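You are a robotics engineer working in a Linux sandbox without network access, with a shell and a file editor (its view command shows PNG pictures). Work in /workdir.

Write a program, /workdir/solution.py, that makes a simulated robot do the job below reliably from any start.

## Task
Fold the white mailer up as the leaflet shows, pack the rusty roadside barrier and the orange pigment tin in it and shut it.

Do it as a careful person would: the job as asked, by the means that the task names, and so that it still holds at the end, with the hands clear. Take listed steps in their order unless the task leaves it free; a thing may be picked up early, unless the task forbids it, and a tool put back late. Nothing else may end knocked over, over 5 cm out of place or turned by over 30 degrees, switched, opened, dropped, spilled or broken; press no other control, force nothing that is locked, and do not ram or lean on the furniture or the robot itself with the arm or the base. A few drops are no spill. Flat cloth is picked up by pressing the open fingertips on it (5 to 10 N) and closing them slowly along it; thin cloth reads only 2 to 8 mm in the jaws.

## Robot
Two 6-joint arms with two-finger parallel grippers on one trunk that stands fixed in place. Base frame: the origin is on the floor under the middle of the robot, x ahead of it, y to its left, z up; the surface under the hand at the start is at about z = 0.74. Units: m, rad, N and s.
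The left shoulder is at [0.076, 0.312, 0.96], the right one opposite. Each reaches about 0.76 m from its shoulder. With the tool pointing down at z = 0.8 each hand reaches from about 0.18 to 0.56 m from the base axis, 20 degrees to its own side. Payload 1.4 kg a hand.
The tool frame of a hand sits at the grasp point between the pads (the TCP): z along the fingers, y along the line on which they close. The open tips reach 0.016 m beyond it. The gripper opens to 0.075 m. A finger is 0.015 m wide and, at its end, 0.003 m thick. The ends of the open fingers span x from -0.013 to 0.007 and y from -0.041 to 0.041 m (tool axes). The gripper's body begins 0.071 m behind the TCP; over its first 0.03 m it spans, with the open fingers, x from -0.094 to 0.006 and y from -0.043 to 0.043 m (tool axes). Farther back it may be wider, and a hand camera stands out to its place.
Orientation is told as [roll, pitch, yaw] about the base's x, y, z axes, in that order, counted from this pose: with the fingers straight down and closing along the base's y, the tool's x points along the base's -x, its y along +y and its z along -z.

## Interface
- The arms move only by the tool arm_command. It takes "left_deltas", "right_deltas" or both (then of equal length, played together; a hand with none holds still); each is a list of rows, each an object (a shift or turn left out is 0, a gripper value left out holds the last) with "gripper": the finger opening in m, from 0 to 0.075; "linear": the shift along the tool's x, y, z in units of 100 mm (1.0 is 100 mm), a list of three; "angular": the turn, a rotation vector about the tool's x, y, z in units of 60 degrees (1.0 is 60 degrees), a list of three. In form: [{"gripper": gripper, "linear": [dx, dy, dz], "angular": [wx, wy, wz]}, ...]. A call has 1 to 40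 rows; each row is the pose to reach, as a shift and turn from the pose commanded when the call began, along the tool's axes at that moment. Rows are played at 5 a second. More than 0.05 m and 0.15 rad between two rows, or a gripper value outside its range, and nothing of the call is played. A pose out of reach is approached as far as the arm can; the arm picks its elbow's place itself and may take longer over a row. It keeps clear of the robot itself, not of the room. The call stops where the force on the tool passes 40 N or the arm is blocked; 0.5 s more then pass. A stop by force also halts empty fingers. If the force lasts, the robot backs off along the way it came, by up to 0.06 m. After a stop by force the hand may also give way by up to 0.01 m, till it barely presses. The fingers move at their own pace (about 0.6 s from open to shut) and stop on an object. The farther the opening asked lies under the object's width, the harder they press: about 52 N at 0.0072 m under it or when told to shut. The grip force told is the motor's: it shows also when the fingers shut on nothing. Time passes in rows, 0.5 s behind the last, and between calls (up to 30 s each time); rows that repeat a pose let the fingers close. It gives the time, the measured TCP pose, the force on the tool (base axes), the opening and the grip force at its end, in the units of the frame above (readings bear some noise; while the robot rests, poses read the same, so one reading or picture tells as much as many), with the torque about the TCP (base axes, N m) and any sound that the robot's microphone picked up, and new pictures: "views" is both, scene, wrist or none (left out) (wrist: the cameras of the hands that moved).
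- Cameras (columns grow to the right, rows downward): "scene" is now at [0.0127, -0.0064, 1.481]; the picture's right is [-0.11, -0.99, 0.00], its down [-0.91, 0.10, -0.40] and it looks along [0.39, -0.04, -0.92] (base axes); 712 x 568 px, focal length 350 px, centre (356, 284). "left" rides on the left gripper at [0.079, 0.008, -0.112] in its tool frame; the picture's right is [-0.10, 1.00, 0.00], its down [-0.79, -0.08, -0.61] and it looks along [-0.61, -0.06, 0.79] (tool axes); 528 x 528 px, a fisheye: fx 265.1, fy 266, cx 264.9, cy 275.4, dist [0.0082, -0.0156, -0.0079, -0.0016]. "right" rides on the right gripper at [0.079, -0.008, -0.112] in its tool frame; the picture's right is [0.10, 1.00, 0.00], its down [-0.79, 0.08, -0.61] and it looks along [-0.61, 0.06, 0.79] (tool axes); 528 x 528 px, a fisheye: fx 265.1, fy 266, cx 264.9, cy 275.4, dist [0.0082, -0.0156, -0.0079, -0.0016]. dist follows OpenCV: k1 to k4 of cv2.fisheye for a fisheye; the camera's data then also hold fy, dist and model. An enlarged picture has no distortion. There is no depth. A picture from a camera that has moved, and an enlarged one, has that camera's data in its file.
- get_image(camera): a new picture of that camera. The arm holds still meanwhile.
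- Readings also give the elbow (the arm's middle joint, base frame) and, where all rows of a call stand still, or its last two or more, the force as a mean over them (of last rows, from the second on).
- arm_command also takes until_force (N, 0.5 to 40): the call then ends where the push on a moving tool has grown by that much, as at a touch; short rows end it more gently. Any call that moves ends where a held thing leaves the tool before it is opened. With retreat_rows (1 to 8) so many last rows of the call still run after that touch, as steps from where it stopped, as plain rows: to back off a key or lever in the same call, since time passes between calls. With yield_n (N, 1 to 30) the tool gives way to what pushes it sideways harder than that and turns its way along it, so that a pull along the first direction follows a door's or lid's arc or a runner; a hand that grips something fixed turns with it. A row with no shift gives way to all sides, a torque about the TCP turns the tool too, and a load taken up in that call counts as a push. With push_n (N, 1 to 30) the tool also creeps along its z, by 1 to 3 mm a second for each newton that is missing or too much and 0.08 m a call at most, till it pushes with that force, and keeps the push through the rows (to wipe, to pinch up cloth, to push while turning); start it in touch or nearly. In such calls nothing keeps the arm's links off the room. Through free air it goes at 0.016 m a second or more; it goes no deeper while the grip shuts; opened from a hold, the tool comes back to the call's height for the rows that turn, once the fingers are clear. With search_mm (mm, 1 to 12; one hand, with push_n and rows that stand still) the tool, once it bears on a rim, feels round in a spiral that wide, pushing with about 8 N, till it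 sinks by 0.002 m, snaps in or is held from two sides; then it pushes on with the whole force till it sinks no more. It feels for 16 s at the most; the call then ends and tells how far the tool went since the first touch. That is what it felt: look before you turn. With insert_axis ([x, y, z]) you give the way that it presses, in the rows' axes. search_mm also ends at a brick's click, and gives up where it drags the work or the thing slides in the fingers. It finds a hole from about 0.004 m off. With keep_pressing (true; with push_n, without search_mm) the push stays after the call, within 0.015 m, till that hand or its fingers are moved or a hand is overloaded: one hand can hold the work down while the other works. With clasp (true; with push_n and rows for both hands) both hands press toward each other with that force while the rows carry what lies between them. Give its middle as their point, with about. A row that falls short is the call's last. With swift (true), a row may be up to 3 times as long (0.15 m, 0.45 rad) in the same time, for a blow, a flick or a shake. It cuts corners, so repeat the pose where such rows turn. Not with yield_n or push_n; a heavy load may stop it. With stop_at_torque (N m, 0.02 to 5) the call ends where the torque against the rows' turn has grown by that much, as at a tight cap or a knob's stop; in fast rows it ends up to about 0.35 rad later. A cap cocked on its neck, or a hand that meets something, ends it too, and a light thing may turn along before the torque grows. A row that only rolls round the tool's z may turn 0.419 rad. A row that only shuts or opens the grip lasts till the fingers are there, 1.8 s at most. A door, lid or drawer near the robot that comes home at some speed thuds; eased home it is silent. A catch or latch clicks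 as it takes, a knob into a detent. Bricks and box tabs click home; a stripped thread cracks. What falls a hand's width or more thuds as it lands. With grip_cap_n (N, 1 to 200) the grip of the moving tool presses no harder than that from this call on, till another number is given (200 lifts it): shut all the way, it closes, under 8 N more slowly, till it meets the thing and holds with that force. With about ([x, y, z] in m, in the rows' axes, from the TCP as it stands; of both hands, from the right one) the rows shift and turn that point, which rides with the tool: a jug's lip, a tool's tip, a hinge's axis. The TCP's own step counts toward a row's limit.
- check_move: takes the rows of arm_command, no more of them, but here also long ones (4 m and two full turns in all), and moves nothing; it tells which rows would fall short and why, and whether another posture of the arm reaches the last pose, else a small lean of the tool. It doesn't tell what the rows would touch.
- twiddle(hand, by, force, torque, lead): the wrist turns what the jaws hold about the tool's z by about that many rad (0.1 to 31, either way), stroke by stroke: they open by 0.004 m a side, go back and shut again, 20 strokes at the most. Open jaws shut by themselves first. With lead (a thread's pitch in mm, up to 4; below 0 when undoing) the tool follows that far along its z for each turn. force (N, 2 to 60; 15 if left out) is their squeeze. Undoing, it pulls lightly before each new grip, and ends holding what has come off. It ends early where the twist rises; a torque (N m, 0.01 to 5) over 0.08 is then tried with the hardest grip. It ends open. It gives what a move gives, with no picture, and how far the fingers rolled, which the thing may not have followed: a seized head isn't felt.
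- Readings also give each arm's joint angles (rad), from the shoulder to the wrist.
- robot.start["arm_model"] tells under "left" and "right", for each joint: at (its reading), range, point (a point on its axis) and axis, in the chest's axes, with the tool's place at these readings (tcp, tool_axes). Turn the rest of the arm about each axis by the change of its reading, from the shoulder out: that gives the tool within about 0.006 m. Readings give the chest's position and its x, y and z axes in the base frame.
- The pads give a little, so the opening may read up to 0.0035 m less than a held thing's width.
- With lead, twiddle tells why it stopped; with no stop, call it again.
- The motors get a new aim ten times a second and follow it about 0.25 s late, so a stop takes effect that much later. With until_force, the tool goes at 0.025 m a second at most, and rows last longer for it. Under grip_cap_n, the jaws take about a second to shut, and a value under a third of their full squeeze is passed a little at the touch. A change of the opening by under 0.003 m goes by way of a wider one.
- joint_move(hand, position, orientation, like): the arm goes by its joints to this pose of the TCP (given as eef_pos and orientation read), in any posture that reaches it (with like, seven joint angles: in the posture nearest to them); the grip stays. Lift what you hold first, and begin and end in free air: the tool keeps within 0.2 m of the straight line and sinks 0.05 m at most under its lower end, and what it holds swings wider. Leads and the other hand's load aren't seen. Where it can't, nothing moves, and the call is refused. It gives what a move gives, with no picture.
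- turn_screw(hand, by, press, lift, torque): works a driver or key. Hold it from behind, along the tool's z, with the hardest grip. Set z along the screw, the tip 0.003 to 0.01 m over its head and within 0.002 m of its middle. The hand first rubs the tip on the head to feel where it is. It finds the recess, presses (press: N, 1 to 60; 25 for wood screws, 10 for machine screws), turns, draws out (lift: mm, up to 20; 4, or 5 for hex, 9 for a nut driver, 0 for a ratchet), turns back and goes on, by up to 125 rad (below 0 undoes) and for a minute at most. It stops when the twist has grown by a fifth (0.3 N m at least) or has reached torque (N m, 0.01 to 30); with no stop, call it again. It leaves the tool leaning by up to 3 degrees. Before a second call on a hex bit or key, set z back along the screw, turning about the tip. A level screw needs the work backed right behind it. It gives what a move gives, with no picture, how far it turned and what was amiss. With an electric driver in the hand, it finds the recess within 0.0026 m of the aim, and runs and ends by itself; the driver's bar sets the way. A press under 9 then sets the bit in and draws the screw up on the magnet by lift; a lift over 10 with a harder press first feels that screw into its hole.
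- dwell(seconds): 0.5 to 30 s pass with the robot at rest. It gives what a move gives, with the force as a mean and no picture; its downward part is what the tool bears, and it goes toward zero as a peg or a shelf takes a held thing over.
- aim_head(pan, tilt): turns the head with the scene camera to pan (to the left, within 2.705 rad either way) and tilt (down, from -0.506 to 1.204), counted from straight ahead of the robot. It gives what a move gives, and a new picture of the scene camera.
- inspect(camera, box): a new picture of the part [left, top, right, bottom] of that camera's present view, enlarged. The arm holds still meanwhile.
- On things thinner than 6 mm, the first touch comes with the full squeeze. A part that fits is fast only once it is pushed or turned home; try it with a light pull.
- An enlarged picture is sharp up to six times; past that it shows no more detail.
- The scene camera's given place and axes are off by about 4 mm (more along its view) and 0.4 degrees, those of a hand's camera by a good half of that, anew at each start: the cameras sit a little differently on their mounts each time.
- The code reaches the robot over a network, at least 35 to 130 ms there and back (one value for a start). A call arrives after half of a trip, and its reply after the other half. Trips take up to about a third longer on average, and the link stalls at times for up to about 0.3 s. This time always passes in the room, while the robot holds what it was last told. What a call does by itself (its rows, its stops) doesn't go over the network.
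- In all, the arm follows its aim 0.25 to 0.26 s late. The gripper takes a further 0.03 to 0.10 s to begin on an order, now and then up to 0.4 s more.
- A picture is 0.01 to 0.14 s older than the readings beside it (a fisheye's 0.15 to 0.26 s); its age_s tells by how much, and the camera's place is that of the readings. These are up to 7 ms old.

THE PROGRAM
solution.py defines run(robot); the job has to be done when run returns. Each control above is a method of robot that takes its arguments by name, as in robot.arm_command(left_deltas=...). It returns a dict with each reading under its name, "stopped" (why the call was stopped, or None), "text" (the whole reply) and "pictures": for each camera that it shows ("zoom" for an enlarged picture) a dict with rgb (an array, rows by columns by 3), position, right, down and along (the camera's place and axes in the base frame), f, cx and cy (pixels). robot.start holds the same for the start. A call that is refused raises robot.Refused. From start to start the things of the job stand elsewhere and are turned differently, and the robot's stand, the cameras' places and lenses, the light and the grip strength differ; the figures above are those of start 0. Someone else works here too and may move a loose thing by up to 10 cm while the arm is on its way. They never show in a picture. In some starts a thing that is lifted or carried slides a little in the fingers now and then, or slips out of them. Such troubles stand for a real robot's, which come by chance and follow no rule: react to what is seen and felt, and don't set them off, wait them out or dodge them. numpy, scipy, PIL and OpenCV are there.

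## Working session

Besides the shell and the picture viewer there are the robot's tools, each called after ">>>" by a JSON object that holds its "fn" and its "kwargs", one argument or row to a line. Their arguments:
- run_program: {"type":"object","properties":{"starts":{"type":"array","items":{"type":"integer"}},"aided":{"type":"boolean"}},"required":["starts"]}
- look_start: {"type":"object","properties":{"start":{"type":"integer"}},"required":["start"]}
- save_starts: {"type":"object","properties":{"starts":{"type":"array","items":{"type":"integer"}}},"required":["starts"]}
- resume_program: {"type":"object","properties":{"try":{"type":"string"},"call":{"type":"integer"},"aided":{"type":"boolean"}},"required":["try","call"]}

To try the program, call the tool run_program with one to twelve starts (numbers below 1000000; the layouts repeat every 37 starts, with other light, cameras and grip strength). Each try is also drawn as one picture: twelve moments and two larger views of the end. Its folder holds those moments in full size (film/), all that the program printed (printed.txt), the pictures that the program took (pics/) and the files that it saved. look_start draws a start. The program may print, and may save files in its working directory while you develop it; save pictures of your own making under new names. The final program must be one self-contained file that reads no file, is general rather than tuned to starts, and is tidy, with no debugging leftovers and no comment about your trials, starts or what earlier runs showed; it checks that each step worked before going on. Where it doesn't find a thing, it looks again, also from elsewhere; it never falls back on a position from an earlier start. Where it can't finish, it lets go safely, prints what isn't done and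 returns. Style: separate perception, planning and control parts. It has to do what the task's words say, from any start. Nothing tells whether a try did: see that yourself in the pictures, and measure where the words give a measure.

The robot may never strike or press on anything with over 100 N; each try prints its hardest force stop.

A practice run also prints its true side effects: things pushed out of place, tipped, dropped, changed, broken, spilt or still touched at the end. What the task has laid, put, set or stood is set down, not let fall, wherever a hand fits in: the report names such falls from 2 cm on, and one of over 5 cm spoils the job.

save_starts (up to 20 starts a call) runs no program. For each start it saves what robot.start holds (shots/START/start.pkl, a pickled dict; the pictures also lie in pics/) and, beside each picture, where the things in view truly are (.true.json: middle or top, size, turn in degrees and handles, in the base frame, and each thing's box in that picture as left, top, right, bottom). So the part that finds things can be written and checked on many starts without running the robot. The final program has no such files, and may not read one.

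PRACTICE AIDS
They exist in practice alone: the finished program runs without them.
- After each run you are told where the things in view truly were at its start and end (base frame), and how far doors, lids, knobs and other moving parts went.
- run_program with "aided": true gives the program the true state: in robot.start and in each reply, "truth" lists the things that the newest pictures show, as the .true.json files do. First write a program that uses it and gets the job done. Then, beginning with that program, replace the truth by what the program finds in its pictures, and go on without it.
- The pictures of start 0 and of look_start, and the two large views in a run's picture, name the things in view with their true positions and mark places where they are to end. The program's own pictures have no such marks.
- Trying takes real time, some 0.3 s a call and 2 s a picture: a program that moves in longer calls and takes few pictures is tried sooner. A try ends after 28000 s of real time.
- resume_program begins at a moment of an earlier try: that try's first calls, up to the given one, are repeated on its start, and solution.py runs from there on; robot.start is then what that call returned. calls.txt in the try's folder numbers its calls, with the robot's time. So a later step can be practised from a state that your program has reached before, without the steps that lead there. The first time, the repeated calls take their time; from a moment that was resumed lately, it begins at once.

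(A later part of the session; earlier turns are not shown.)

```bash
cd /workdir; cat dev/ctrl.py dev/eyes.py
```

```text
class Arm:
    """What is known of one arm: its errors, its last command and the true angles that this aims at."""

    def __init__(self, hand, reading):
        self.hand, self.kin = hand, Kinematics(hand)
        self.offsets = np.zeros(6)
        self.trim, self.drag, self.torque, self.shift = np.zeros(6), np.zeros(6), np.zeros(6), np.zeros(3)
        self.read(reading)
        self.aim, self.target, self.opening, self.adrift = self.pose, self.angles(), min(self.width, OPEN), True

    def read(self, reading):
        self.pose = np.array(reading[self.hand + "_eef_pos"]), from_rpy(reading[self.hand + "_orientation"])
        self.measured = self.kin.inverse(*self.pose)[0]
        self.width = reading[self.hand + "_grip_width"] / MM
        self.force = np.array(reading[self.hand + "_force"])

    def reoffset(self, offsets):
        self.target, self.offsets = self.target + offsets - self.offsets, offsets

    def angles(self):
        return self.measured + self.offsets + self.kin.sag(self.measured) - self.kin.FLEX * self.torque

    def place(self, tip=(0, 0, 0)):
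        p, R = self.kin.forward(self.angles())[:2]
        return p + self.shift + R @ tip * MM

    def lag(self):
        """How far the hand is from where it was to go."""
        return np.linalg.norm(self.kin.forward(self.target)[0] + self.shift - self.place())

    def command(self, q, torque):
        """The pose to ask for, so that the soft joints come to rest at q under this load."""
        self.drag = np.clip(self.drag + (q - self.target) / 0.002, -1, 1)
        self.target, self.torque = q, torque
        give = torque * (1 / self.kin.STIFFNESS + self.kin.FLEX) + self.kin.FRICTION * self.drag + self.trim
        return self.kin.forward(q - self.offsets - self.kin.sag(q - self.offsets) + give)[:2]

    def goal(self, step):
        """The angles and the torques for a step; a push is eased where the wrist would lag too far behind its aim."""
        q = self.kin.inverse(step.p - self.shift, step.R)[0]
        torque = self.kin.torques(q, step.tip, step.push, step.moment)
        lag = np.linalg.norm(torque / self.kin.STIFFNESS @ self.kin.forward(q)[3])
        return q, torque / max(1.0, lag / 0.375), step.opening, step.speed


class Hands:
    """Plays steps on the arms."""

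    def __init__(self, robot):
        self.robot, self.reply, self.clicks = robot, robot.start, 0
        self.arms = {hand: Arm(hand, robot.start) for hand in HANDS}

    def __getitem__(self, hand):
        return self.arms[hand]

    def play(self, rows, **options):
        """Rows are (position, axes, opening) for each hand. Tells whether all of them ran."""
        for first in range(0, len(next(iter(rows.values()))), 40):
            for hand, poses in rows.items():
                p0, R0 = self[hand].aim
                options[hand + "_deltas"] = [
                    {"gripper": float(opening * MM), "linear": (R0.T @ (p - p0) * 10).tolist(),
                     "angular": (rotvec(R0.T @ R) * 3 / np.pi).tolist()} for p, R, opening in poses[first:first + 40]]
            self.reply = self.robot.arm_command(**options)
            self.clicks += self.reply["text"].count("click")
            for arm in self.arms.values():
                arm.read(self.reply)
            for hand, poses in rows.items():
                *self[hand].aim, self[hand].opening = poses[first:first + 40][-1]
            if self.reply["stopped"] or "out of reach" in self.reply["text"]:
                for hand in rows:
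                    arm = self[hand]
                    arm.torque = np.zeros(6)
                    arm.aim, arm.target, arm.adrift = arm.pose, arm.angles(), True
                return False
        return True

    def run(self, goals, **options):
        """Goals are (angles, torques, opening, speed), as many for each hand."""
        rows = {hand: [] for hand in goals}
        for legs in zip(*goals.values()):
            count = 1
            for hand, (q, torque, _, speed) in zip(goals, legs):
                arm = self[hand]
                ends = np.array([arm.target + arm.torque / arm.kin.STIFFNESS, q + torque / arm.kin.STIFFNESS])
                p, R = arm.kin.forward(np.linspace(*ends, 9))[:2]
                shift = 8 * np.linalg.norm(np.diff(p, axis=0), axis=1).max()
                turn = 8 * np.linalg.norm(rotvec(R[1:] @ R[:-1].transpose(0, 2, 1)), axis=1).max()
                count = max(count, int(np.ceil(max(shift / (0.2 * speed), turn / min(0.1, 2 * speed)))))
            for hand, (q, torque, opening, _) in zip(goals, legs):
                arm = self[hand]
                for qi, ti in zip(np.linspace(arm.target, q, count + 1)[1:],
                                  np.linspace(arm.torque, torque, count + 1)[1:]):
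                    rows[hand].append((*arm.command(qi, ti), opening))
        return self.play(rows, **options)

    def follow(self, hand, steps, **options):
        return self.run({hand: [self[hand].goal(step) for step in steps]}, **options)

    def together(self, steps):
        return self.run({hand: [self[hand].goal(step) for step in steps[hand]] for hand in steps})

    def insist(self, hand, steps, **options):
        """Follows steps that may well be stopped on the way, each to its end."""
        for step in steps:
            any(self.follow(hand, [step], **options) for _ in range(3))

    def travel(self, hand, way, opening):
        """Goes through free air by these joint angles."""
        arm = self[hand]
        arm.trim = np.zeros(6)
        done = self.run({hand: [(q, np.zeros(6), opening, 0.16) for q in way + way[-1:]]})
        if done and (arm.adrift or np.abs(arm.angles() - arm.target).max() > 0.03):
            arm.aim, arm.adrift = arm.kin.forward(arm.measured + arm.kin.FRICTION * arm.drag)[:2], False
            arm.target = arm.angles()
            done = self.run({hand: [(way[-1], np.zeros(6), opening, 0.16)]})
        return done

    def settle(self, hand, within=0.001):
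        """Works off what the joints' friction leaves of the last move in free air."""
        arm = self[hand]
        for _ in range(3):
            miss = arm.target - arm.angles()
            if arm.lag() < within:
                break
            off = np.abs(miss) > 0.0012
            arm.trim = arm.trim + 0.8 * np.clip(miss, -0.02, 0.02) * off
            arm.drag = np.where(off, np.clip(arm.drag + 1.2 * np.sign(miss), -1, 1), arm.drag)
            self.play({hand: [(*arm.command(arm.target, arm.torque), arm.opening)]})

    def anchor(self, hand, step):
        """Takes a hand that has made contact to be where this step has it."""
        arm = self[hand]
        arm.shift = arm.shift + step.p + step.R @ step.tip - arm.place(step.tip / MM)

    def squeeze(self, hand, opening, force=200):
        """Moves the fingers alone and gives the width that they come to."""
        self.play({hand: [(*self[hand].aim, opening)] * 2}, grip_cap_n=force)
        return self[hand].width


ON_TABLE = np.array([0.006, 0.006, 0.0, 0.0, 0.0, 0.04])
LOOSE = np.array([0.015, 0.015, 0.0, 0.0, 0.0, 0.08])
CUT_AT_START = np.zeros(len(PANELS))


def camera_pose(kin, q, errors, seat):
    """Where a hand camera is at these read angles; errors are the joints' offsets and the mount's shift and turn."""
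    p, R = kin.forward(q + errors[:6] + kin.sag(q))[:2]
    R_seat = R @ cv2.Rodrigues(errors[9:12])[0]
    return p + R @ errors[6:9] + R_seat @ seat[0], R_seat @ seat[1]


class Eyes:
    """Takes pictures and places their cameras by what is known of their errors."""

    def __init__(self, robot, hands):
        self.robot, self.hands = robot, hands
        self.seats, self.errors, self.head, self.head_error = {}, {}, None, np.zeros(6)
        for hand in HANDS:
            view, (p, R) = View(robot.start["pictures"][hand]), hands[hand].pose
            self.seats[hand], self.errors[hand] = ((view.position - p) @ R, R.T @ view.R), np.zeros(12)

    def mask_arms(self, view):
        mask = np.zeros(view.blocked.shape, np.uint8)
        for arm in self.hands.arms.values():
            balls = arm_balls(arm.kin, arm.angles(), arm.width)
            sight = balls - view.position
            shown = (unit(sight) @ view.R[:, 2] > 0.15) & (np.linalg.norm(sight, axis=1) > RADII + 0.045)
            centres = view.project(balls)
            sizes = view.focal[0] * (RADII + 0.002) / np.maximum(sight @ view.R[:, 2], 0.02)
            if view.dist is not None:
                sizes = view.focal[0] * (RADII + 0.002) / np.linalg.norm(sight, axis=1)
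            for centre, size in zip(centres[shown], sizes[shown]):
                cv2.circle(mask, np.round(centre).astype(int).tolist(), int(size), 1, -1)
        dark = cv2.blur(view.rgb.max(2), (5, 5)) < 0.28 * np.percentile(view.rgb.max(2), 90)
        view.blocked = cv2.dilate(mask | dark, np.ones((3, 3))) > 0
        return view

    def raw(self, hand):
        """A picture of a hand's camera as given, and the arm's read angles that go with it."""
        view = View(self.robot.get_image(camera=hand)["pictures"][hand])
        R = view.R @ self.seats[hand][1].T
        return view, self.hands[hand].kin.inverse(view.position - R @ self.seats[hand][0], R)[0]

    def placed(self, hand, view, q):
        arm = self.hands[hand]
        view.position, view.R = camera_pose(arm.kin, q - arm.kin.FLEX * arm.torque, self.errors[hand], self.seats[hand])
        view.hub = view.position - view.R @ self.seats[hand][1].T @ self.seats[hand][0]
        view.spread = np.array([0.0015, 0.0015, 0.0015, 0.006, 0.006, 0.006])
        return self.mask_arms(view)

    def wrist(self, hand):
        return self.placed(hand, *self.raw(hand))

    def corrected(self, picture):
        view = View(picture)
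        view.nudge(self.head_error)
        view.spread = np.array([0.0015, 0.0015, 0.0015, 0.0015, 0.0015, 0.002])
        return self.mask_arms(view)

    def scene(self, pan=None, tilt=None):
        reply = self.robot.get_image(camera="scene") if pan is None else self.robot.aim_head(pan=pan, tilt=tilt)
        self.head = self.corrected(reply["pictures"]["scene"])
        return self.head

    def close_up(self, points, margin=15):
        """The part of the scene camera's view round these points, enlarged."""
        pixels = self.head.project(points)
        size = np.array(self.head.rgb.shape[1::-1])
        half = min(((np.ptp(pixels, axis=0) + 2 * margin) / size).max(), 1.0) * size / 2
        centre = np.clip((pixels.min(0) + pixels.max(0)) / 2, half, size - half)
        box = np.round(np.r_[centre - half, centre + half]).astype(int).tolist()
        return self.corrected(self.robot.inspect(camera="scene", box=box)["pictures"]["zoom"])

    def learn_mount(self, hand, view, q):
        arm = self.hands[hand]
        error = mount_error(view, *arm.kin.forward(q)[:2], arm.width * MM)
        if error is not None:
            self.errors[hand][6:9] = error
        return error

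    def sight(self, hand, view, q, mailer):
        """Where a hand camera is in the mailer's axes, or None if it doesn't show the mailer well."""
        self.placed(hand, view, q).spread = np.array([0.01, 0.01, 0.01, 0.06, 0.06, 0.06])
        _, agreed, expected = fit_mailer(mailer, [view], np.zeros(6), CUT_AT_START, reaches=(36, 30, 20, 12, 8, 5, 3, 3))
        if agreed.sum() < max(90, 0.6 * expected.sum()):
            return None
        return hand, q, (view.position - mailer.origin) @ mailer.R, mailer.R.T @ view.R

    def calibrate(self, sights, mailer, mounts):
        """Finds the joints' offsets, the mounts' errors and the mailer's place that explain these sights."""
        spread = np.r_[[0.015] * 3, [0.08] * 3, 0.0006, 0.0006, 0.002, [0.005] * 3]
        prior = np.r_[np.concatenate([np.r_[np.zeros(6), mounts[hand], np.zeros(3)] for hand in HANDS]), 0, 0, 0]

        def moved(x):
            return mailer.laid(*(mailer.origin[:2] + x[24:26]), mailer.yaw + np.degrees(x[26]))

        def misses(x):
            blank, rows = moved(x), [(x - prior) / np.r_[spread, spread, 0.01, 0.01, 0.04]]
            for hand, q, position, R in sights:
                seat, errors = self.seats[hand], x[12 * HANDS.index(hand):][:12]
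                p_model, R_model = camera_pose(self.hands[hand].kin, q, errors, seat)
                to_tcp = -seat[1].T @ seat[0]
                rows.append((p_model + R_model @ to_tcp - blank.origin - blank.R @ (position + R @ to_tcp)) / 0.0012)
                rows.append(rotvec(R_model @ (blank.R @ R).T) / 0.006)
            return np.concatenate(rows)
        x = least_squares(misses, prior, loss="soft_l1", x_scale=0.01).x
        for i, hand in enumerate(HANDS):
            self.errors[hand] = x[12 * i:12 * i + 12]
            self.hands[hand].reoffset(self.errors[hand][:6])
        return moved(x)

    def calibrate_head(self, mailer):
        view = self.close_up(rim_of(mailer))
        position, R = view.position, view.R
        view.spread = np.array([0.004, 0.004, 0.006, 0.007, 0.007, 0.007])
        _, agreed, expected = fit_mailer(mailer, [view], np.zeros(6), CUT_AT_START)
        if agreed.sum() > 0.5 * expected.sum():
            turn = view.R @ R.T @ cv2.Rodrigues(self.head_error[3:])[0]
            self.head_error = np.r_[self.head_error[:3] + view.position - position, rotvec(turn)]

    def track(self, mailer, views, unsure, pose_spread=ON_TABLE):
        """The mailer as these views show it, and the share of its edges that agree.

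        unsure gives for some creases the angles between which they are searched.
        """
        locked = mailer.locked()
        mailer, unsure = mailer.folded(locked), {name: span for name, span in unsure.items() if name not in locked}
        loose = CARRIED_BY[:, [INDEX[name] for name in unsure]].any(1)
        angle_spread = np.where(mailer.angles != 0, 0.06, 0.01)
        angle_spread[[INDEX[name] for name in locked]] = 0.012
        shown = np.array([name not in locked or name.split()[-1] not in ("ear", "inner") for name in INDEX])
        cameras = [(v.position, v.R, v.hub) for v in views]
        mailer = fit_mailer(mailer, views, pose_spread, angle_spread / 2, shown & ~loose)[0]
        for name, (low, high) in unsure.items():
            tried = np.arange(low, high + 1, 1.5)
            scores = [agreement(mailer.folded({name: a}), views, CARRIED_BY[:, INDEX[name]])
                      - abs(a - mailer[name]) / 15 for a in tried]
            mailer = mailer.folded({name: tried[np.argmax(scores)]})
            angle_spread[INDEX[name]] = 0.06
        for view, camera in zip(views, cameras):
            view.position, view.R, view.hub = camera
        return fit_mailer(mailer, views, pose_spread, angle_spread, shown, (10, 8, 5, 3, 3))
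```

```bash
cd /workdir; cat dev/work.py dev/skills.py dev/job.py dev/e23.py dev/dbg.py
```

```text
class Stuck(Exception):
    """A step can't be done."""


class Astray(Exception):
    """Things aren't as a stroke took them to be."""


def other(hand):
    return HANDS[1 - HANDS.index(hand)]


class Workplace:
    """What the robot knows of the table, and its ways to look and to get about."""

    def __init__(self, robot):
        self.hands, self.room = Hands(robot), Room()
        self.eyes, self.planner = Eyes(robot, self.hands), Planner(self.room)
        self.mailer = self.wood = self.holding = None
        self.unsure = {}

    def obstacle(self, hand):
        """The other arm as it stands."""
        arm = self.hands[other(hand)]
        return arm_balls(arm.kin, arm.angles(), arm.width), RADII

    def go(self, hand, q, opening):
        arm = self.hands[hand]
        way = self.planner.route(hand, arm.target, q, max(opening, arm.width), self.mailer, self.obstacle(hand))
        if way is None or not self.hands.travel(hand, way, opening):
            raise Stuck(f"the {hand} hand finds no free way")

    def go_to(self, hand, step):
        self.hands[hand].shift = np.zeros(3)
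        self.go(hand, self.hands[hand].goal(step)[0], step.opening)

    def park(self, hand):
        kin = self.hands[hand].kin
        q = kin.inverse(np.array([0.17, 0.55 * kin.side, 1.0]), rot(UP, 0.9 * kin.side) @ DOWN)[0]
        if np.abs(q - self.hands[hand].target).max() > 0.2:
            self.go(hand, q, OPEN)

    def survey(self):
        """Finds the table, the blank, the leaflet and the goods with the arms out of the way."""
        for hand in HANDS:
            self.park(hand)
        for pan, tilt in ((0.0, 1.15), (0.3, 1.1), (-0.3, 1.1)):
            view = self.eyes.scene(pan, tilt)
            top = Overhead(view, (0.1, -0.6), (0.95, 0.75), 0.005)
            self.wood = wood_colour(top)
            found = [] if self.wood is None else find_mailer(view, self.wood, Mailer([0.4, 0.15, TABLE], np.eye(3)))
            if found:
                self.mailer = found[0]
                break
        else:
            raise Stuck("the flat mailer isn't to be seen")
        room = self.room
        table = room.near, room.far, room.right, room.left = find_table(top, self.wood)
        room.far = max(room.far, room.near + 0.55)
        leaflet = find_leaflet(top, self.wood, table, covered_by(self.mailer, view, top, 0.02))
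        room.blocks["next table"] = Block((0.6, room.right - 0.33, TABLE), (0.8, 0.6, 0.18))
        room.blocks["leaflet"] = leaflet or leaflet_at(room.near + 0.33, room.right + 0.48, 0.0, 0.5)
        room.blocks.update(find_goods(view, self.wood, table, self.mailer))

    def calibrate(self):
        """Learns the errors of both arms and all cameras from the outline of the flat blank."""
        sights, mounts = [], {}
        for hand in HANDS:
            measured = []
            for q in self.planner.lookouts(hand, self.mailer, 6):
                self.go(hand, q, OPEN)
                view, read = self.eyes.raw(hand)
                measured += [e for e in [self.eyes.learn_mount(hand, view, read)] if e is not None]
                mounts[hand] = np.median(measured, 0) if measured else np.zeros(3)
                sight = self.eyes.sight(hand, view, read, self.mailer)
                if sight is not None:
                    sights.append(sight)
                    self.mailer = self.eyes.calibrate(sights, self.mailer, {h: mounts.get(h, np.zeros(3)) for h in HANDS})
            self.park(hand)
        self.eyes.calibrate_head(self.mailer)
        return sights

    def look(self, *hands, unsure=None):
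        """Brings the mailer's state up to date, and the places of the hands that look.

        unsure gives the angles between which some creases may be.
        """
        views = [self.eyes.wrist(hand) for hand in hands]
        hubs = [view.hub for view in views]
        views.append(self.eyes.close_up(rim_of(self.mailer)))
        self.unsure.update(unsure or {})
        mailer, agreed, expected = self.eyes.track(self.mailer, views, self.unsure)
        if agreed.sum() < 0.45 * expected.sum():
            raise Astray
        self.mailer, self.unsure = mailer, {}
        for hand, view, hub in zip(hands, views, hubs):
            self.hands[hand].shift = view.hub - hub

    def withdraw(self, hand):
        """Opens a hand a little and draws it back and up."""
        arm = self.hands[hand]
        p, R = arm.kin.forward(arm.angles())[:2]
        if self.room.gaps(arm_balls(arm.kin, arm.angles(), arm.width), self.mailer).min() < 3:
            way = [Step(p + shift, R, (0, 0, 0), min(arm.width + 14, OPEN), None)
                   for shift in (0 * UP, -0.03 * R[:, 2], -0.05 * R[:, 2] + 0.05 * UP)]
            arm.shift = np.zeros(3)
            self.hands.follow(hand, [step for step in way if arm.kin.inverse(step.p, R)[1] > 0] or way[:1])

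    def find_again(self):
        """Takes the hands away and looks for the mailer all over the table."""
        self.holding = None
        for hand in HANDS:
            self.withdraw(hand)
        for hand in sorted(HANDS, key=lambda hand: -self.hands[hand].place()[2]):
            self.park(hand)
        for pan, tilt in ((0.0, 1.15), (0.3, 1.1), (-0.3, 1.1), (0.0, 1.15)):
            view, best = self.eyes.scene(pan, tilt), (0.55, None)
            unsure = {**{name: (self.mailer[name] - 20, self.mailer[name] + 20) for name in INDEX
                         if self.mailer[name] > 10 and name != "floor"}, **self.unsure}
            for guess in find_mailer(view, self.wood, self.mailer, 3):
                mailer, agreed, expected = self.eyes.track(guess, [self.eyes.close_up(rim_of(guess))], unsure, LOOSE)
                best = max(best, (agreed.sum() / max(expected.sum(), 50), mailer), key=lambda pair: pair[0])
                if best[0] > 0.75:
                    break
            if best[1] is not None:
                self.mailer, self.unsure = best[1], {}
                return
        raise Stuck("the mailer isn't to be seen")

    def plan(self, *moves, mailer=None, beside=None, rounds=5):
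        """The best plan for any of these moves; from a cost of 100 on it can't be done."""
        mailer, best = mailer or self.mailer, None
        for move in moves:
            for hand in move.hands:
                if (self.holding and self.holding[0] == hand) or (best and best.cost < 2):
                    continue
                others = self.obstacle(hand) if self.holding else beside
                cost, values = self.planner.choose(hand, lambda **v: move.build(mailer, **v), move.ranges, others, rounds)
                if best is None or cost < best.cost:
                    best = Plan(move, hand, cost, values)
        return best

    def approach(self, *plans):
        """Goes to where strokes begin and gives them as they fit what the hands see from there."""
        for plan in plans:
            if plan.cost >= 100:
                raise Stuck(f"no hand can get at {plan.move.what}")
        if not self.holding and len(plans) == 1:
            self.park(other(plans[0].hand))
        for plan in plans:
            self.go_to(plan.hand, steps_of(plan(self.mailer))[0])
        planned = self.mailer
        self.look(*(plan.hand for plan in plans))
        if np.linalg.norm(self.mailer.at(0, -100) - planned.at(0, -100)) > 0.02:
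            raise Astray
        return [plan(self.mailer) for plan in plans]


class Skills(Workplace):
    """The strokes as the hands play them."""

    def pinch(self, plan, name):
        hand, (stroke,), rest = plan.hand, self.approach(plan), self.mailer[name]
        self.hands.follow(hand, stroke["hover"])
        self.hands.settle(hand)
        self.hands.follow(hand, stroke["land"])
        stroke = plan(self.mailer, held=self.hands.squeeze(hand, 40, 12))
        tell(self, hand, "shut")
        self.hands.anchor(hand, stroke["tip"][0])
        for step in stroke["tip"]:
            step.opening = 40
        self.hands.follow(hand, stroke["tip"])
        tell(self, hand, "tipped")
        self.hands.follow(hand, stroke["leave"], grip_cap_n=200)
        self.mailer = stroke["leave"][-1].mailer
        self.look(hand, unsure={name: (rest - 3, self.mailer[name] + 30)})

    def take(self, plan):
        """Grips a panel and leads it; gives the stroke, or None where the fingers shut on nothing."""
        hand, (stroke,) = plan.hand, self.approach(plan)
        self.hands.follow(hand, stroke["reach"] + stroke["lead"][:1])
        width = self.hands.squeeze(hand, 0)
        tell(self, hand, "gripped")
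        if not 1 < width < 4.5:
            raise Astray
        for steps in ([stroke["lead"][i:i + 3] for i in range(1, len(stroke["lead"]), 3)] if EACH else [stroke["lead"][1:]]):
            self.hands.follow(hand, steps)
            tell(self, hand, "led")
        return stroke

    def bend(self, plan, *names):
        """Leads a panel in a grip, lets go and looks at these creases."""
        before, stroke = self.mailer, self.take(plan)
        self.hands.follow(plan.hand, stroke["leave"])
        self.mailer = stroke["leave"][-1].mailer
        self.look(plan.hand, unsure={name: (min(before[name], self.mailer[name] - 25), self.mailer[name] + 15) for name in names})

    def plan_hold(self, hold_move, *moves, mailer=None):
        """Plans the other hand's hold so that it leaves room for these moves; gives the whole cost too."""
        tried, beside = [], None
        while len(tried) < 4 and all(cost > 12 for cost, _ in tried):
            state, steps, cost = mailer or self.mailer, [], 0.0
            for move in moves:
                plan = self.plan(move, mailer=state, beside=beside)
                steps, cost = steps + steps_of(plan(state)), cost + plan.cost
                state = steps[-1].mailer
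            hold = self.plan(hold_move(other(plan.hand), [step.mailer for step in steps[4:-3:3]]),
                             beside=self.planner.swept(plan.hand, steps))
            beside = self.planner.swept(hold.hand, hold(self.mailer)["stay"][:1])
            tried.append((cost + hold.cost, hold))
        return min(tried, key=lambda pair: pair[0])

    def pin(self, hold):
        stroke, = self.approach(hold)
        self.hands.follow(hold.hand, stroke["hover"] + stroke["land"])
        tell(self, hold.hand, "pinned")
        self.holding = hold.hand, stroke["leave"]

    def prop(self, hold):
        stroke = self.take(hold)
        self.holding, self.mailer = (hold.hand, stroke["leave"]), stroke["lead"][-1].mailer

    def let_go(self):
        if self.holding:
            self.hands.follow(*self.holding)
        self.holding = None

    def flatten(self, plan):
        hand, (stroke,) = plan.hand, self.approach(plan)
        self.hands.follow(hand, stroke["reach"] + stroke["lead"][:1])
        self.hands.squeeze(hand, 0)
        self.hands.follow(hand, stroke["lead"][1:])
        tell(self, hand, "upright")
        for steps in ([[s] for s in stroke["press"]] if EACH else [stroke["press"]]):
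            self.hands.follow(hand, steps)
            tell(self, hand, "pressed")
        for steps in stroke["ease"][:2], stroke["ease"][2:]:
            self.hands.follow(hand, steps)
        self.hands.follow(hand, stroke["leave"])
        self.mailer = stroke["leave"][-1].mailer

    def seat(self, hand, stroke):
        """Works a roll's tabs into their slots; tells whether they clicked."""
        clicks = self.hands.clicks
        self.hands.insist(hand, stroke["home"] + stroke["seat"][:-1])
        tell(self, hand, "seated")
        for _ in range(5):
            if self.hands[hand].lag() > 0.025:
                break
            last = self.hands.clicks > clicks
            self.hands.insist(hand, stroke["seat"][-1:])
            self.hands.squeeze(hand, 5, 25)
            self.hands.squeeze(hand, 13, 25)
            tell(self, hand, "squeezed")
            if last:
                break
        return self.hands.clicks > clicks

    def roll(self, plan, side):
        """Rolls a side in and sees whether it stays."""
        hand, (stroke,) = plan.hand, self.approach(plan)
        wall, top, inner = (f"{side} {part}" for part in ("wall", "top", "inner"))
        self.hands.follow(hand, stroke["reach"])
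        for part in ([[s] for s in stroke["over"]] if EACH else [stroke["over"]]):
            self.hands.follow(hand, part, grip_cap_n=25)
            tell(self, hand, "rolled")
        if self.hands[hand].lag() < 0.02 and self.seat(hand, stroke):
            self.hands.insist(hand, stroke["leave"], grip_cap_n=200)
            self.mailer = stroke["leave"][-1].mailer.folded({"back": 90, side + " front ear": 90, side + " back ear": 90})
            self.look(hand)
        else:
            self.mailer = stroke["leave"][-1].mailer
            self.withdraw(hand)
            self.mailer = self.mailer.folded({wall: 48, top: 20, inner: 72})
            self.look(hand, unsure={wall: (0, 92), inner: (35, 115), top: (0, 92)})

    def close(self, plans, unsure):
        """Plays strokes on the lid, of one hand or of both together, and looks at these creases."""
        strokes = dict(zip((plan.hand for plan in plans), self.approach(*plans)))
        for part in ("reach", "close", "leave"):
            count = len(strokes[plans[0].hand][part])
            for cut in ([slice(i, i + 1) for i in range(count)] if EACH and part == "close" else [slice(None)]):
                self.hands.together({hand: stroke[part][cut] for hand, stroke in strokes.items()})
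                for hand in strokes:
                    tell(self, hand, part)
            snap(self)
        self.mailer = strokes[plans[0].hand]["leave"][-1].mailer
        self.look(*strokes, unsure=unsure)


HANDLES = ("front", "left inner", "right inner", "left back ear", "right back ear")
GRIPPABLE = 27


class Job(Skills):
    def achieve(self, what, done, act, tries=4):
        """Acts till the pictures show it done."""
        for _ in range(tries):
            if done():
                return
            try:
                act()
            except Astray:
                self.find_again()
        if not done():
            raise Stuck(what)

    def home(self):
        """Where the mailer is best worked on: beside the leaflet while it is flat, then between the hands."""
        x = max(0.38, self.room.near + 0.075)
        return np.array([x, 0.08, -90] if self.mailer["back"] > 38 else [x - 0.02, self.room.left - 0.27, -88])

    def handles(self):
        m = self.mailer
        return ["front"] if m.locked() else [name for name in HANDLES if m[name] > GRIPPABLE and m[name.split()[0] + " wall" if "inner" in name else "floor"] < 10]

    def slide_to(self, goal):
        def there():
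            m = self.mailer
            return np.linalg.norm(m.origin[:2] - goal[:2]) < 0.012 and abs((m.yaw - goal[2] + 180) % 360 - 180) < 4

        def slide():
            way = self.planner.slide_way(self.mailer, goal)
            if way is None:
                raise Stuck("the mailer has no free way to where the hands reach it")
            for count in (24, 17, 11, 6):
                plan = self.plan(*(slide_move(self.mailer, name, way[:count]) for name in self.handles()))
                if plan.cost < 40:
                    break
            self.bend(plan, *self.handles())
        self.achieve("the mailer can't be slid to where the hands reach it", there, slide, 6)

    def reach(self, *moves, good=15):
        """A plan for one of these moves; where the mailer lies badly for them, it is slid elsewhere first."""
        plan = self.plan(*moves)
        for _ in range(2):
            if plan.cost < good or not self.handles():
                break
            best = plan.cost - 5, None
            for pose in self.planner.places(self.mailer, self.home()):
                cost = self.plan(*moves, mailer=self.mailer.laid(*pose), rounds=3).cost
                best = min(best, (cost, pose), key=lambda pair: pair[0])
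                if cost < good / 3:
                    break
            if best[1] is None or best[0] >= 100:
                break
            self.slide_to(best[1])
            plan = self.plan(*moves)
        return plan

    def lift_edge(self, name):
        """Pinches a flat panel up till it rests high enough to be gripped."""
        self.achieve(f"the {name} doesn't come up", lambda: self.mailer[name] > GRIPPABLE,
                     lambda: self.pinch(self.reach(pinch_move(name)), name), 7)

    def lift_edges(self, names):
        """Those that the hands get at best come first."""
        while any(self.mailer[name] <= GRIPPABLE for name in names):
            self.lift_edge(min((name for name in names if self.mailer[name] <= GRIPPABLE),
                               key=lambda name: self.plan(pinch_move(name), rounds=3).cost))

    def fold_ear(self, ear, move):
        self.achieve(f"the {ear} doesn't stay in", lambda: self.mailer[ear] > 70,
                     lambda: self.bend(self.reach(move), ear, ear.split()[1]))

    def raise_back(self):
        """Lifts the back wall by an ear till it rests half way up."""
        def lift():
            angle = 66 if self.mailer["back"] < 15 else 95
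            plan = self.reach(*(back_wall_move(side, angle) for side in HANDS), good=25)
            self.bend(plan, "back", "left back ear", "right back ear")
        self.achieve("the back wall doesn't come up", lambda: self.mailer["back"] > 35, lift, 5)

    def stand_front(self):
        """Folds the front wall down over the floor, from where it springs back upright."""
        enough = iter((85, 84, 82, 78, 75))

        def flatten():
            _, hold = min((self.plan_hold(side_pin_move, flatten_move(hand)) for hand in HANDS), key=lambda pair: pair[0])
            self.pin(hold)
            plan = self.plan(flatten_move(other(hold.hand)))
            self.flatten(plan)
            self.let_go()
            self.look(plan.hand, unsure={"front": (55, 105), "left front ear": (-55, 5), "right front ear": (-55, 5)})
        self.achieve("the front wall doesn't stay up", lambda: self.mailer["front"] > next(enough), flatten)

    def lift_side(self, side):
        wall, inner = side + " wall", side + " inner"

        def lift():
            if self.mailer.latched(other(side)) and not self.holding:
                self.pin(self.plan_hold(clamp_move, side_move(side), roll_move(side))[1])
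            elif not self.holding:
                self.pin(self.plan_hold(pin_move, side_move(side))[1])
            self.bend(self.plan(side_move(side)), wall, inner)
        self.achieve(f"the {wall} doesn't come up", lambda: self.mailer[wall] > 22, lift)

    def roll_in(self, side):
        """The other hand holds the mailer down, and the back wall upright while no side does."""
        wall = side + " wall"

        def roll():
            if self.mailer[wall] < 15:
                self.lift_side(side)
                if not self.mailer.latched(other(side)):
                    self.let_go()
            if self.mailer.latched(other(side)) and not self.holding:
                self.pin(self.plan_hold(clamp_move, roll_move(side))[1])
            elif not self.holding:
                self.prop(self.plan_hold(prop_move, roll_move(side), mailer=self.mailer.folded({"back": 89}))[1])
            self.roll(self.plan(roll_move(side)), side)
        self.achieve(f"the {wall} doesn't lock", lambda: self.mailer.latched(side), roll, 4)
        self.let_go()

    def crease(self, name, move, enough):
        self.achieve(f"the {name} doesn't stay bent", lambda: self.mailer[name] > enough,
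                     lambda: self.bend(self.reach(move), name))

    def shut(self):
        self.close([self.plan(wings_in_move(side)) for side in HANDS],
                   {"lid": (10, 60), "left wing": (40, 95), "right wing": (40, 95)})
EACH=True; RECOVER=True
def peek(J):
    for xy in ((0.40,-0.359),(0.401,-0.219)):
        for dz,yaw,lean in ((0.07,0.3,0),(0.10,-1.2,0.3)):
            R=rot(UP,yaw)@rot((0,1,0),-lean)@DOWN
            J.go_to('right',Step(np.r_[xy,TABLE+dz],R,TIP,OPEN,None)); v=J.eyes.wrist('right')
            pickle.dump({**v.__dict__,'tones':None},open(f'peek{SPY.n}.pkl','wb'))
    J.park('right'); J.eyes.close_up(np.array([[0.3,-0.42,TABLE],[0.5,-0.17,TABLE]]))
def run(robot):
    stages(robot,Job,[('end',0),('peek',lambda J:(J.find_again(),peek(J))),('slide2',lambda J:J.slide_to(np.array([0.39,0.0,-90]))),
      ('wings',lambda J:[J.crease(s+' wing',wing_move(s,100),36) for s in HANDS]),('flap',lambda J:J.crease('flap',flap_move(88),32)),
      ('slide3',lambda J:J.slide_to(np.array([0.38,0.0,-90]))),('in',lambda J:J.shut()),
      ('tuck',lambda J:J.close([J.plan(tuck_move())],{'lid':(20,80),'flap':(40,116)})),
      ('shut',lambda J:J.close([J.plan(shut_move())],{'lid':(40,93)})),
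      ('end2',lambda J:(J.park('left'),J.park('right'),J.look()))])

np.set_printoptions(precision=3, suppress=True, linewidth=220)
import builtins, pickle, os, time, sys, traceback
from PIL import Image
_log=open('log.txt','w')
def print(*a,**k): builtins.print(*a,**k,file=_log,flush=True)
TR={}
def short(n): return n[13:].replace('outer wall','wall').replace('wall top','top').replace('inner wall','inner').replace('lid wing','wing').replace('tuck flap','flap').replace('front wall','front').replace('back wall','back')
def ab(n): return n.replace('left ','L').replace('right ','R').replace('front ear','fe').replace('back ear','be').replace(' ','')
class Spy:
    def __init__(s,robot,n=0): s.r=robot; s.n=n; s.start=robot.start; s.Refused=robot.Refused; s.fresh={}; s.t=0; s.upd(robot.start)
    def upd(s,r):
        s.t=r.get('time',s.t)
        for t in r.get('truth',[]):
            k=short(t['name']) if 'now' in t else t['name']; TR[k]=t['now'] if 'now' in t else t; s.fresh[k]=s.n
    def __getattr__(s,name):
        f=getattr(s.r,name)
        def call(**k):
            r=f(**k); s.n+=1; s.upd(r); open('texts.txt','a').write(f'#{s.n} {name} '+str({a:(len(b) if isinstance(b,list) else b) for a,b in k.items()})+'\n'+str(r.get('text'))+'\n')
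            if r.get('stopped'): print(f'   !! call {s.n} stopped:',r['stopped'])
            if 'out of reach' in r.get('text',''): print(f'   !! call {s.n}',[l for l in r['text'].split('\n') if 'out of reach' in l][0][45:])
            if 'heard' in r.get('text',''): print(f'   ~~ call {s.n}',r['text'][r['text'].index('heard'):].split('\n')[0])
            return r
        return call
SPY=None
def truth_line(m=None):
    out=[f"{ab(k)}={TR[k]:.0f}{'' if SPY.fresh[k]==SPY.n else '?'}" for k in INDEX if k in TR and abs(TR[k])>1.5]
    t=TR.get('white mailer')
    if t: out.append(f"@{t['centre'][0]*1000:.0f},{t['centre'][1]*1000:.0f},{t['yaw']:.0f}"+(f" z{t['centre'][2]*1000-741:.0f} tilt{t['tilt']}" if t['tilt'] or t['centre'][2]>0.7425 else ''))
    return ' '.join(out)
def est_line(m): return ' '.join(f"{ab(k)}={m[k]:.0f}" for k in INDEX if abs(m[k])>3.5)+f" @{m.origin[0]*1000:.0f},{m.origin[1]*1000:.0f},{m.yaw:.0f}"
def diff_line(m):
    t=TR.get('white mailer')
    if not t: return ''
    return 'true: '+' '.join(f"{ab(k)}={TR[k]:.0f}" for k in INDEX if k in TR and SPY.fresh[k]>=SPY.n-1 and abs(TR[k]-m[k])>3.5)+' '+truth_line().split('@')[-1]
LAST={}
def changes():
    out=[f"{ab(k)}={TR[k]:.0f}" for k in INDEX if k in TR and abs(TR[k]-LAST.get(k,0))>1.5]
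    LAST.update({k:TR[k] for k in INDEX if k in TR and abs(TR[k]-LAST.get(k,0))>1.5})
    return ' '.join(out)+' @'+truth_line().split('@')[-1]
def overlay(view,m):
    im=view.rgb.copy(); im[view.blocked]=im[view.blocked]*0.6+[0,0,60]
    panel,place,pix,nor=outline_in(view,m.frames)
    if len(pix):
      off,f=find_edges(view,pix,nor,3)
      for p,o,ff in zip(pix,off,f): cv2.circle(im,tuple(np.round(p*16).astype(int).tolist()),16,(0,200,0) if ff and abs(o)<1.5 else (255,0,0),-1,cv2.LINE_AA,4)
    return im
def tell(J,h,tag):
    a=J.hands[h]; m=J.mailer; R=a.kin.forward(a.angles())[1]
    loc=lambda p:np.round((p-m.origin)@m.R*1000).astype(int).tolist()
    e=(a.place()-a.kin.forward(a.target)[0]-a.shift)@m.R*1000
    print(f"  [{SPY.n}] {tag} {h[0].upper()} tip{loc(a.place(TIP))} err{np.round(e).astype(int).tolist()} w={a.width:.1f} F{np.round(a.force@m.R).astype(int).tolist()} |",changes())
def snap(J,h=None,scene=True):
    if h: J.eyes.wrist(h)
    if scene: J.eyes.close_up(rim_of(J.mailer))
def instrument(cls):
    track=Eyes.track
    def track2(s,m,views,*aa):
        pickle.dump((m,[{**v.__dict__,'tones':None} for v in views],aa,{k:TR[k] for k in TR if SPY.fresh[k]>=SPY.n-2}),open(f'look{SPY.n:03}.pkl','wb'))
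        r=m2,ag,ex=track(s,m,views,*aa); ims=[overlay(v,m2) for v in views]; H=max(i.shape[0] for i in ims)
        Image.fromarray(np.hstack([np.pad(i,((0,H-i.shape[0]),(0,0),(0,0))) for i in ims])).save(f'ov{SPY.n:03}.jpg',quality=88)
        print(f"  [{SPY.n}] look {ag.sum():.0f}/{ex.sum():.0f}",est_line(m2),'|',diff_line(m2))
        return r
    Eyes.track=track2
    fa=cls.find_again
    def fa2(s): print('  !! ASTRAY',(['']*3+traceback.format_exc().strip().split('\n'))[-3].strip()[-60:]); assert RECOVER; return fa(s)
    cls.find_again=fa2
    choose=Planner.choose
    def choose2(s,hand,build,ranges,*a,**k):
        c,v=choose(s,hand,build,ranges,*a,**k)
        s.count=getattr(s,'count',0)+1
        return c,v
    Planner.choose=choose2
    app=cls.approach
    def app2(s,*plans):
        for plan in plans: print(f"  plan({s.planner.count}) {plan.move.what} {plan.hand[0].upper()} {plan.cost:.1f}",' '.join(f'{k}={x:.0f}' for k,x in plan.values.items())); s.planner.count=0
        return app(s,*plans)
    cls.approach=app2
def checkpoint(J,name):
    r=J.hands.robot; rep=J.hands.reply; J.hands.robot=J.eyes.robot=None; J.hands.reply={k:v for k,v in rep.items() if k!='pictures'}
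    pickle.dump((J,SPY.n,dict(TR)),open(f'cp_{name}.pkl','wb')); J.hands.robot=J.eyes.robot=r
    print(f'== {name} call {SPY.n} t={SPY.t:.0f} real={time.time()-T0:.0f}')
T0=time.time()
def begin(robot,cls):
    """new job, or the one of /workdir/resume.txt when resumed"""
    global SPY
    if robot.start.get('time',0)>0.5:
        path=open('/workdir/resume.txt').read().strip(); J,n,tr=pickle.load(open(path,'rb'))
        SPY=Spy(robot,n); TR.update(tr); SPY.fresh={k:0 for k in TR}; J.hands.robot=J.eyes.robot=SPY; J.__class__=cls; J.__dict__.setdefault('unsure',{}); J.hands.__dict__.setdefault('clicks',0)
        return J,path.split('cp_')[-1][:-4]
    SPY=Spy(robot); return cls(SPY),None
def stages(robot,cls,todo,until=None):
    register(); instrument(cls); J,done=begin(robot,cls); names=[n for n,_ in todo]
    try:
        for n,f in todo[names.index(done)+1 if done else 0:]:
            print('>>',n); f(J); checkpoint(J,n)
            if n==until: break
    except Exception: print(traceback.format_exc()[-900:])
def register():
    import types
    m=types.ModuleType('sol'); sys.modules['sol']=m; mine=Mailer.__module__
    for k,v in list(globals().items()):
        if isinstance(v,type) and v.__module__==mine: v.__module__='sol'; setattr(m,k,v)
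def cal(J):
    s=J.calibrate(); print(len(s),'sights',[(h,np.degrees(J.eyes.errors[h][:6]).round(1),(J.eyes.errors[h][6:9]*1000).round(1)) for h in HANDS],J.eyes.head_error*1000)
    J.look()
def sur(J):
    J.survey(); r=J.room; print(np.round([r.near,r.far,r.right,r.left],3),est_line(J.mailer),{k:(b.centre.round(3).tolist(),round(np.degrees(b.yaw))) for k,b in J.room.blocks.items()})
EACH=False; RECOVER=True
```

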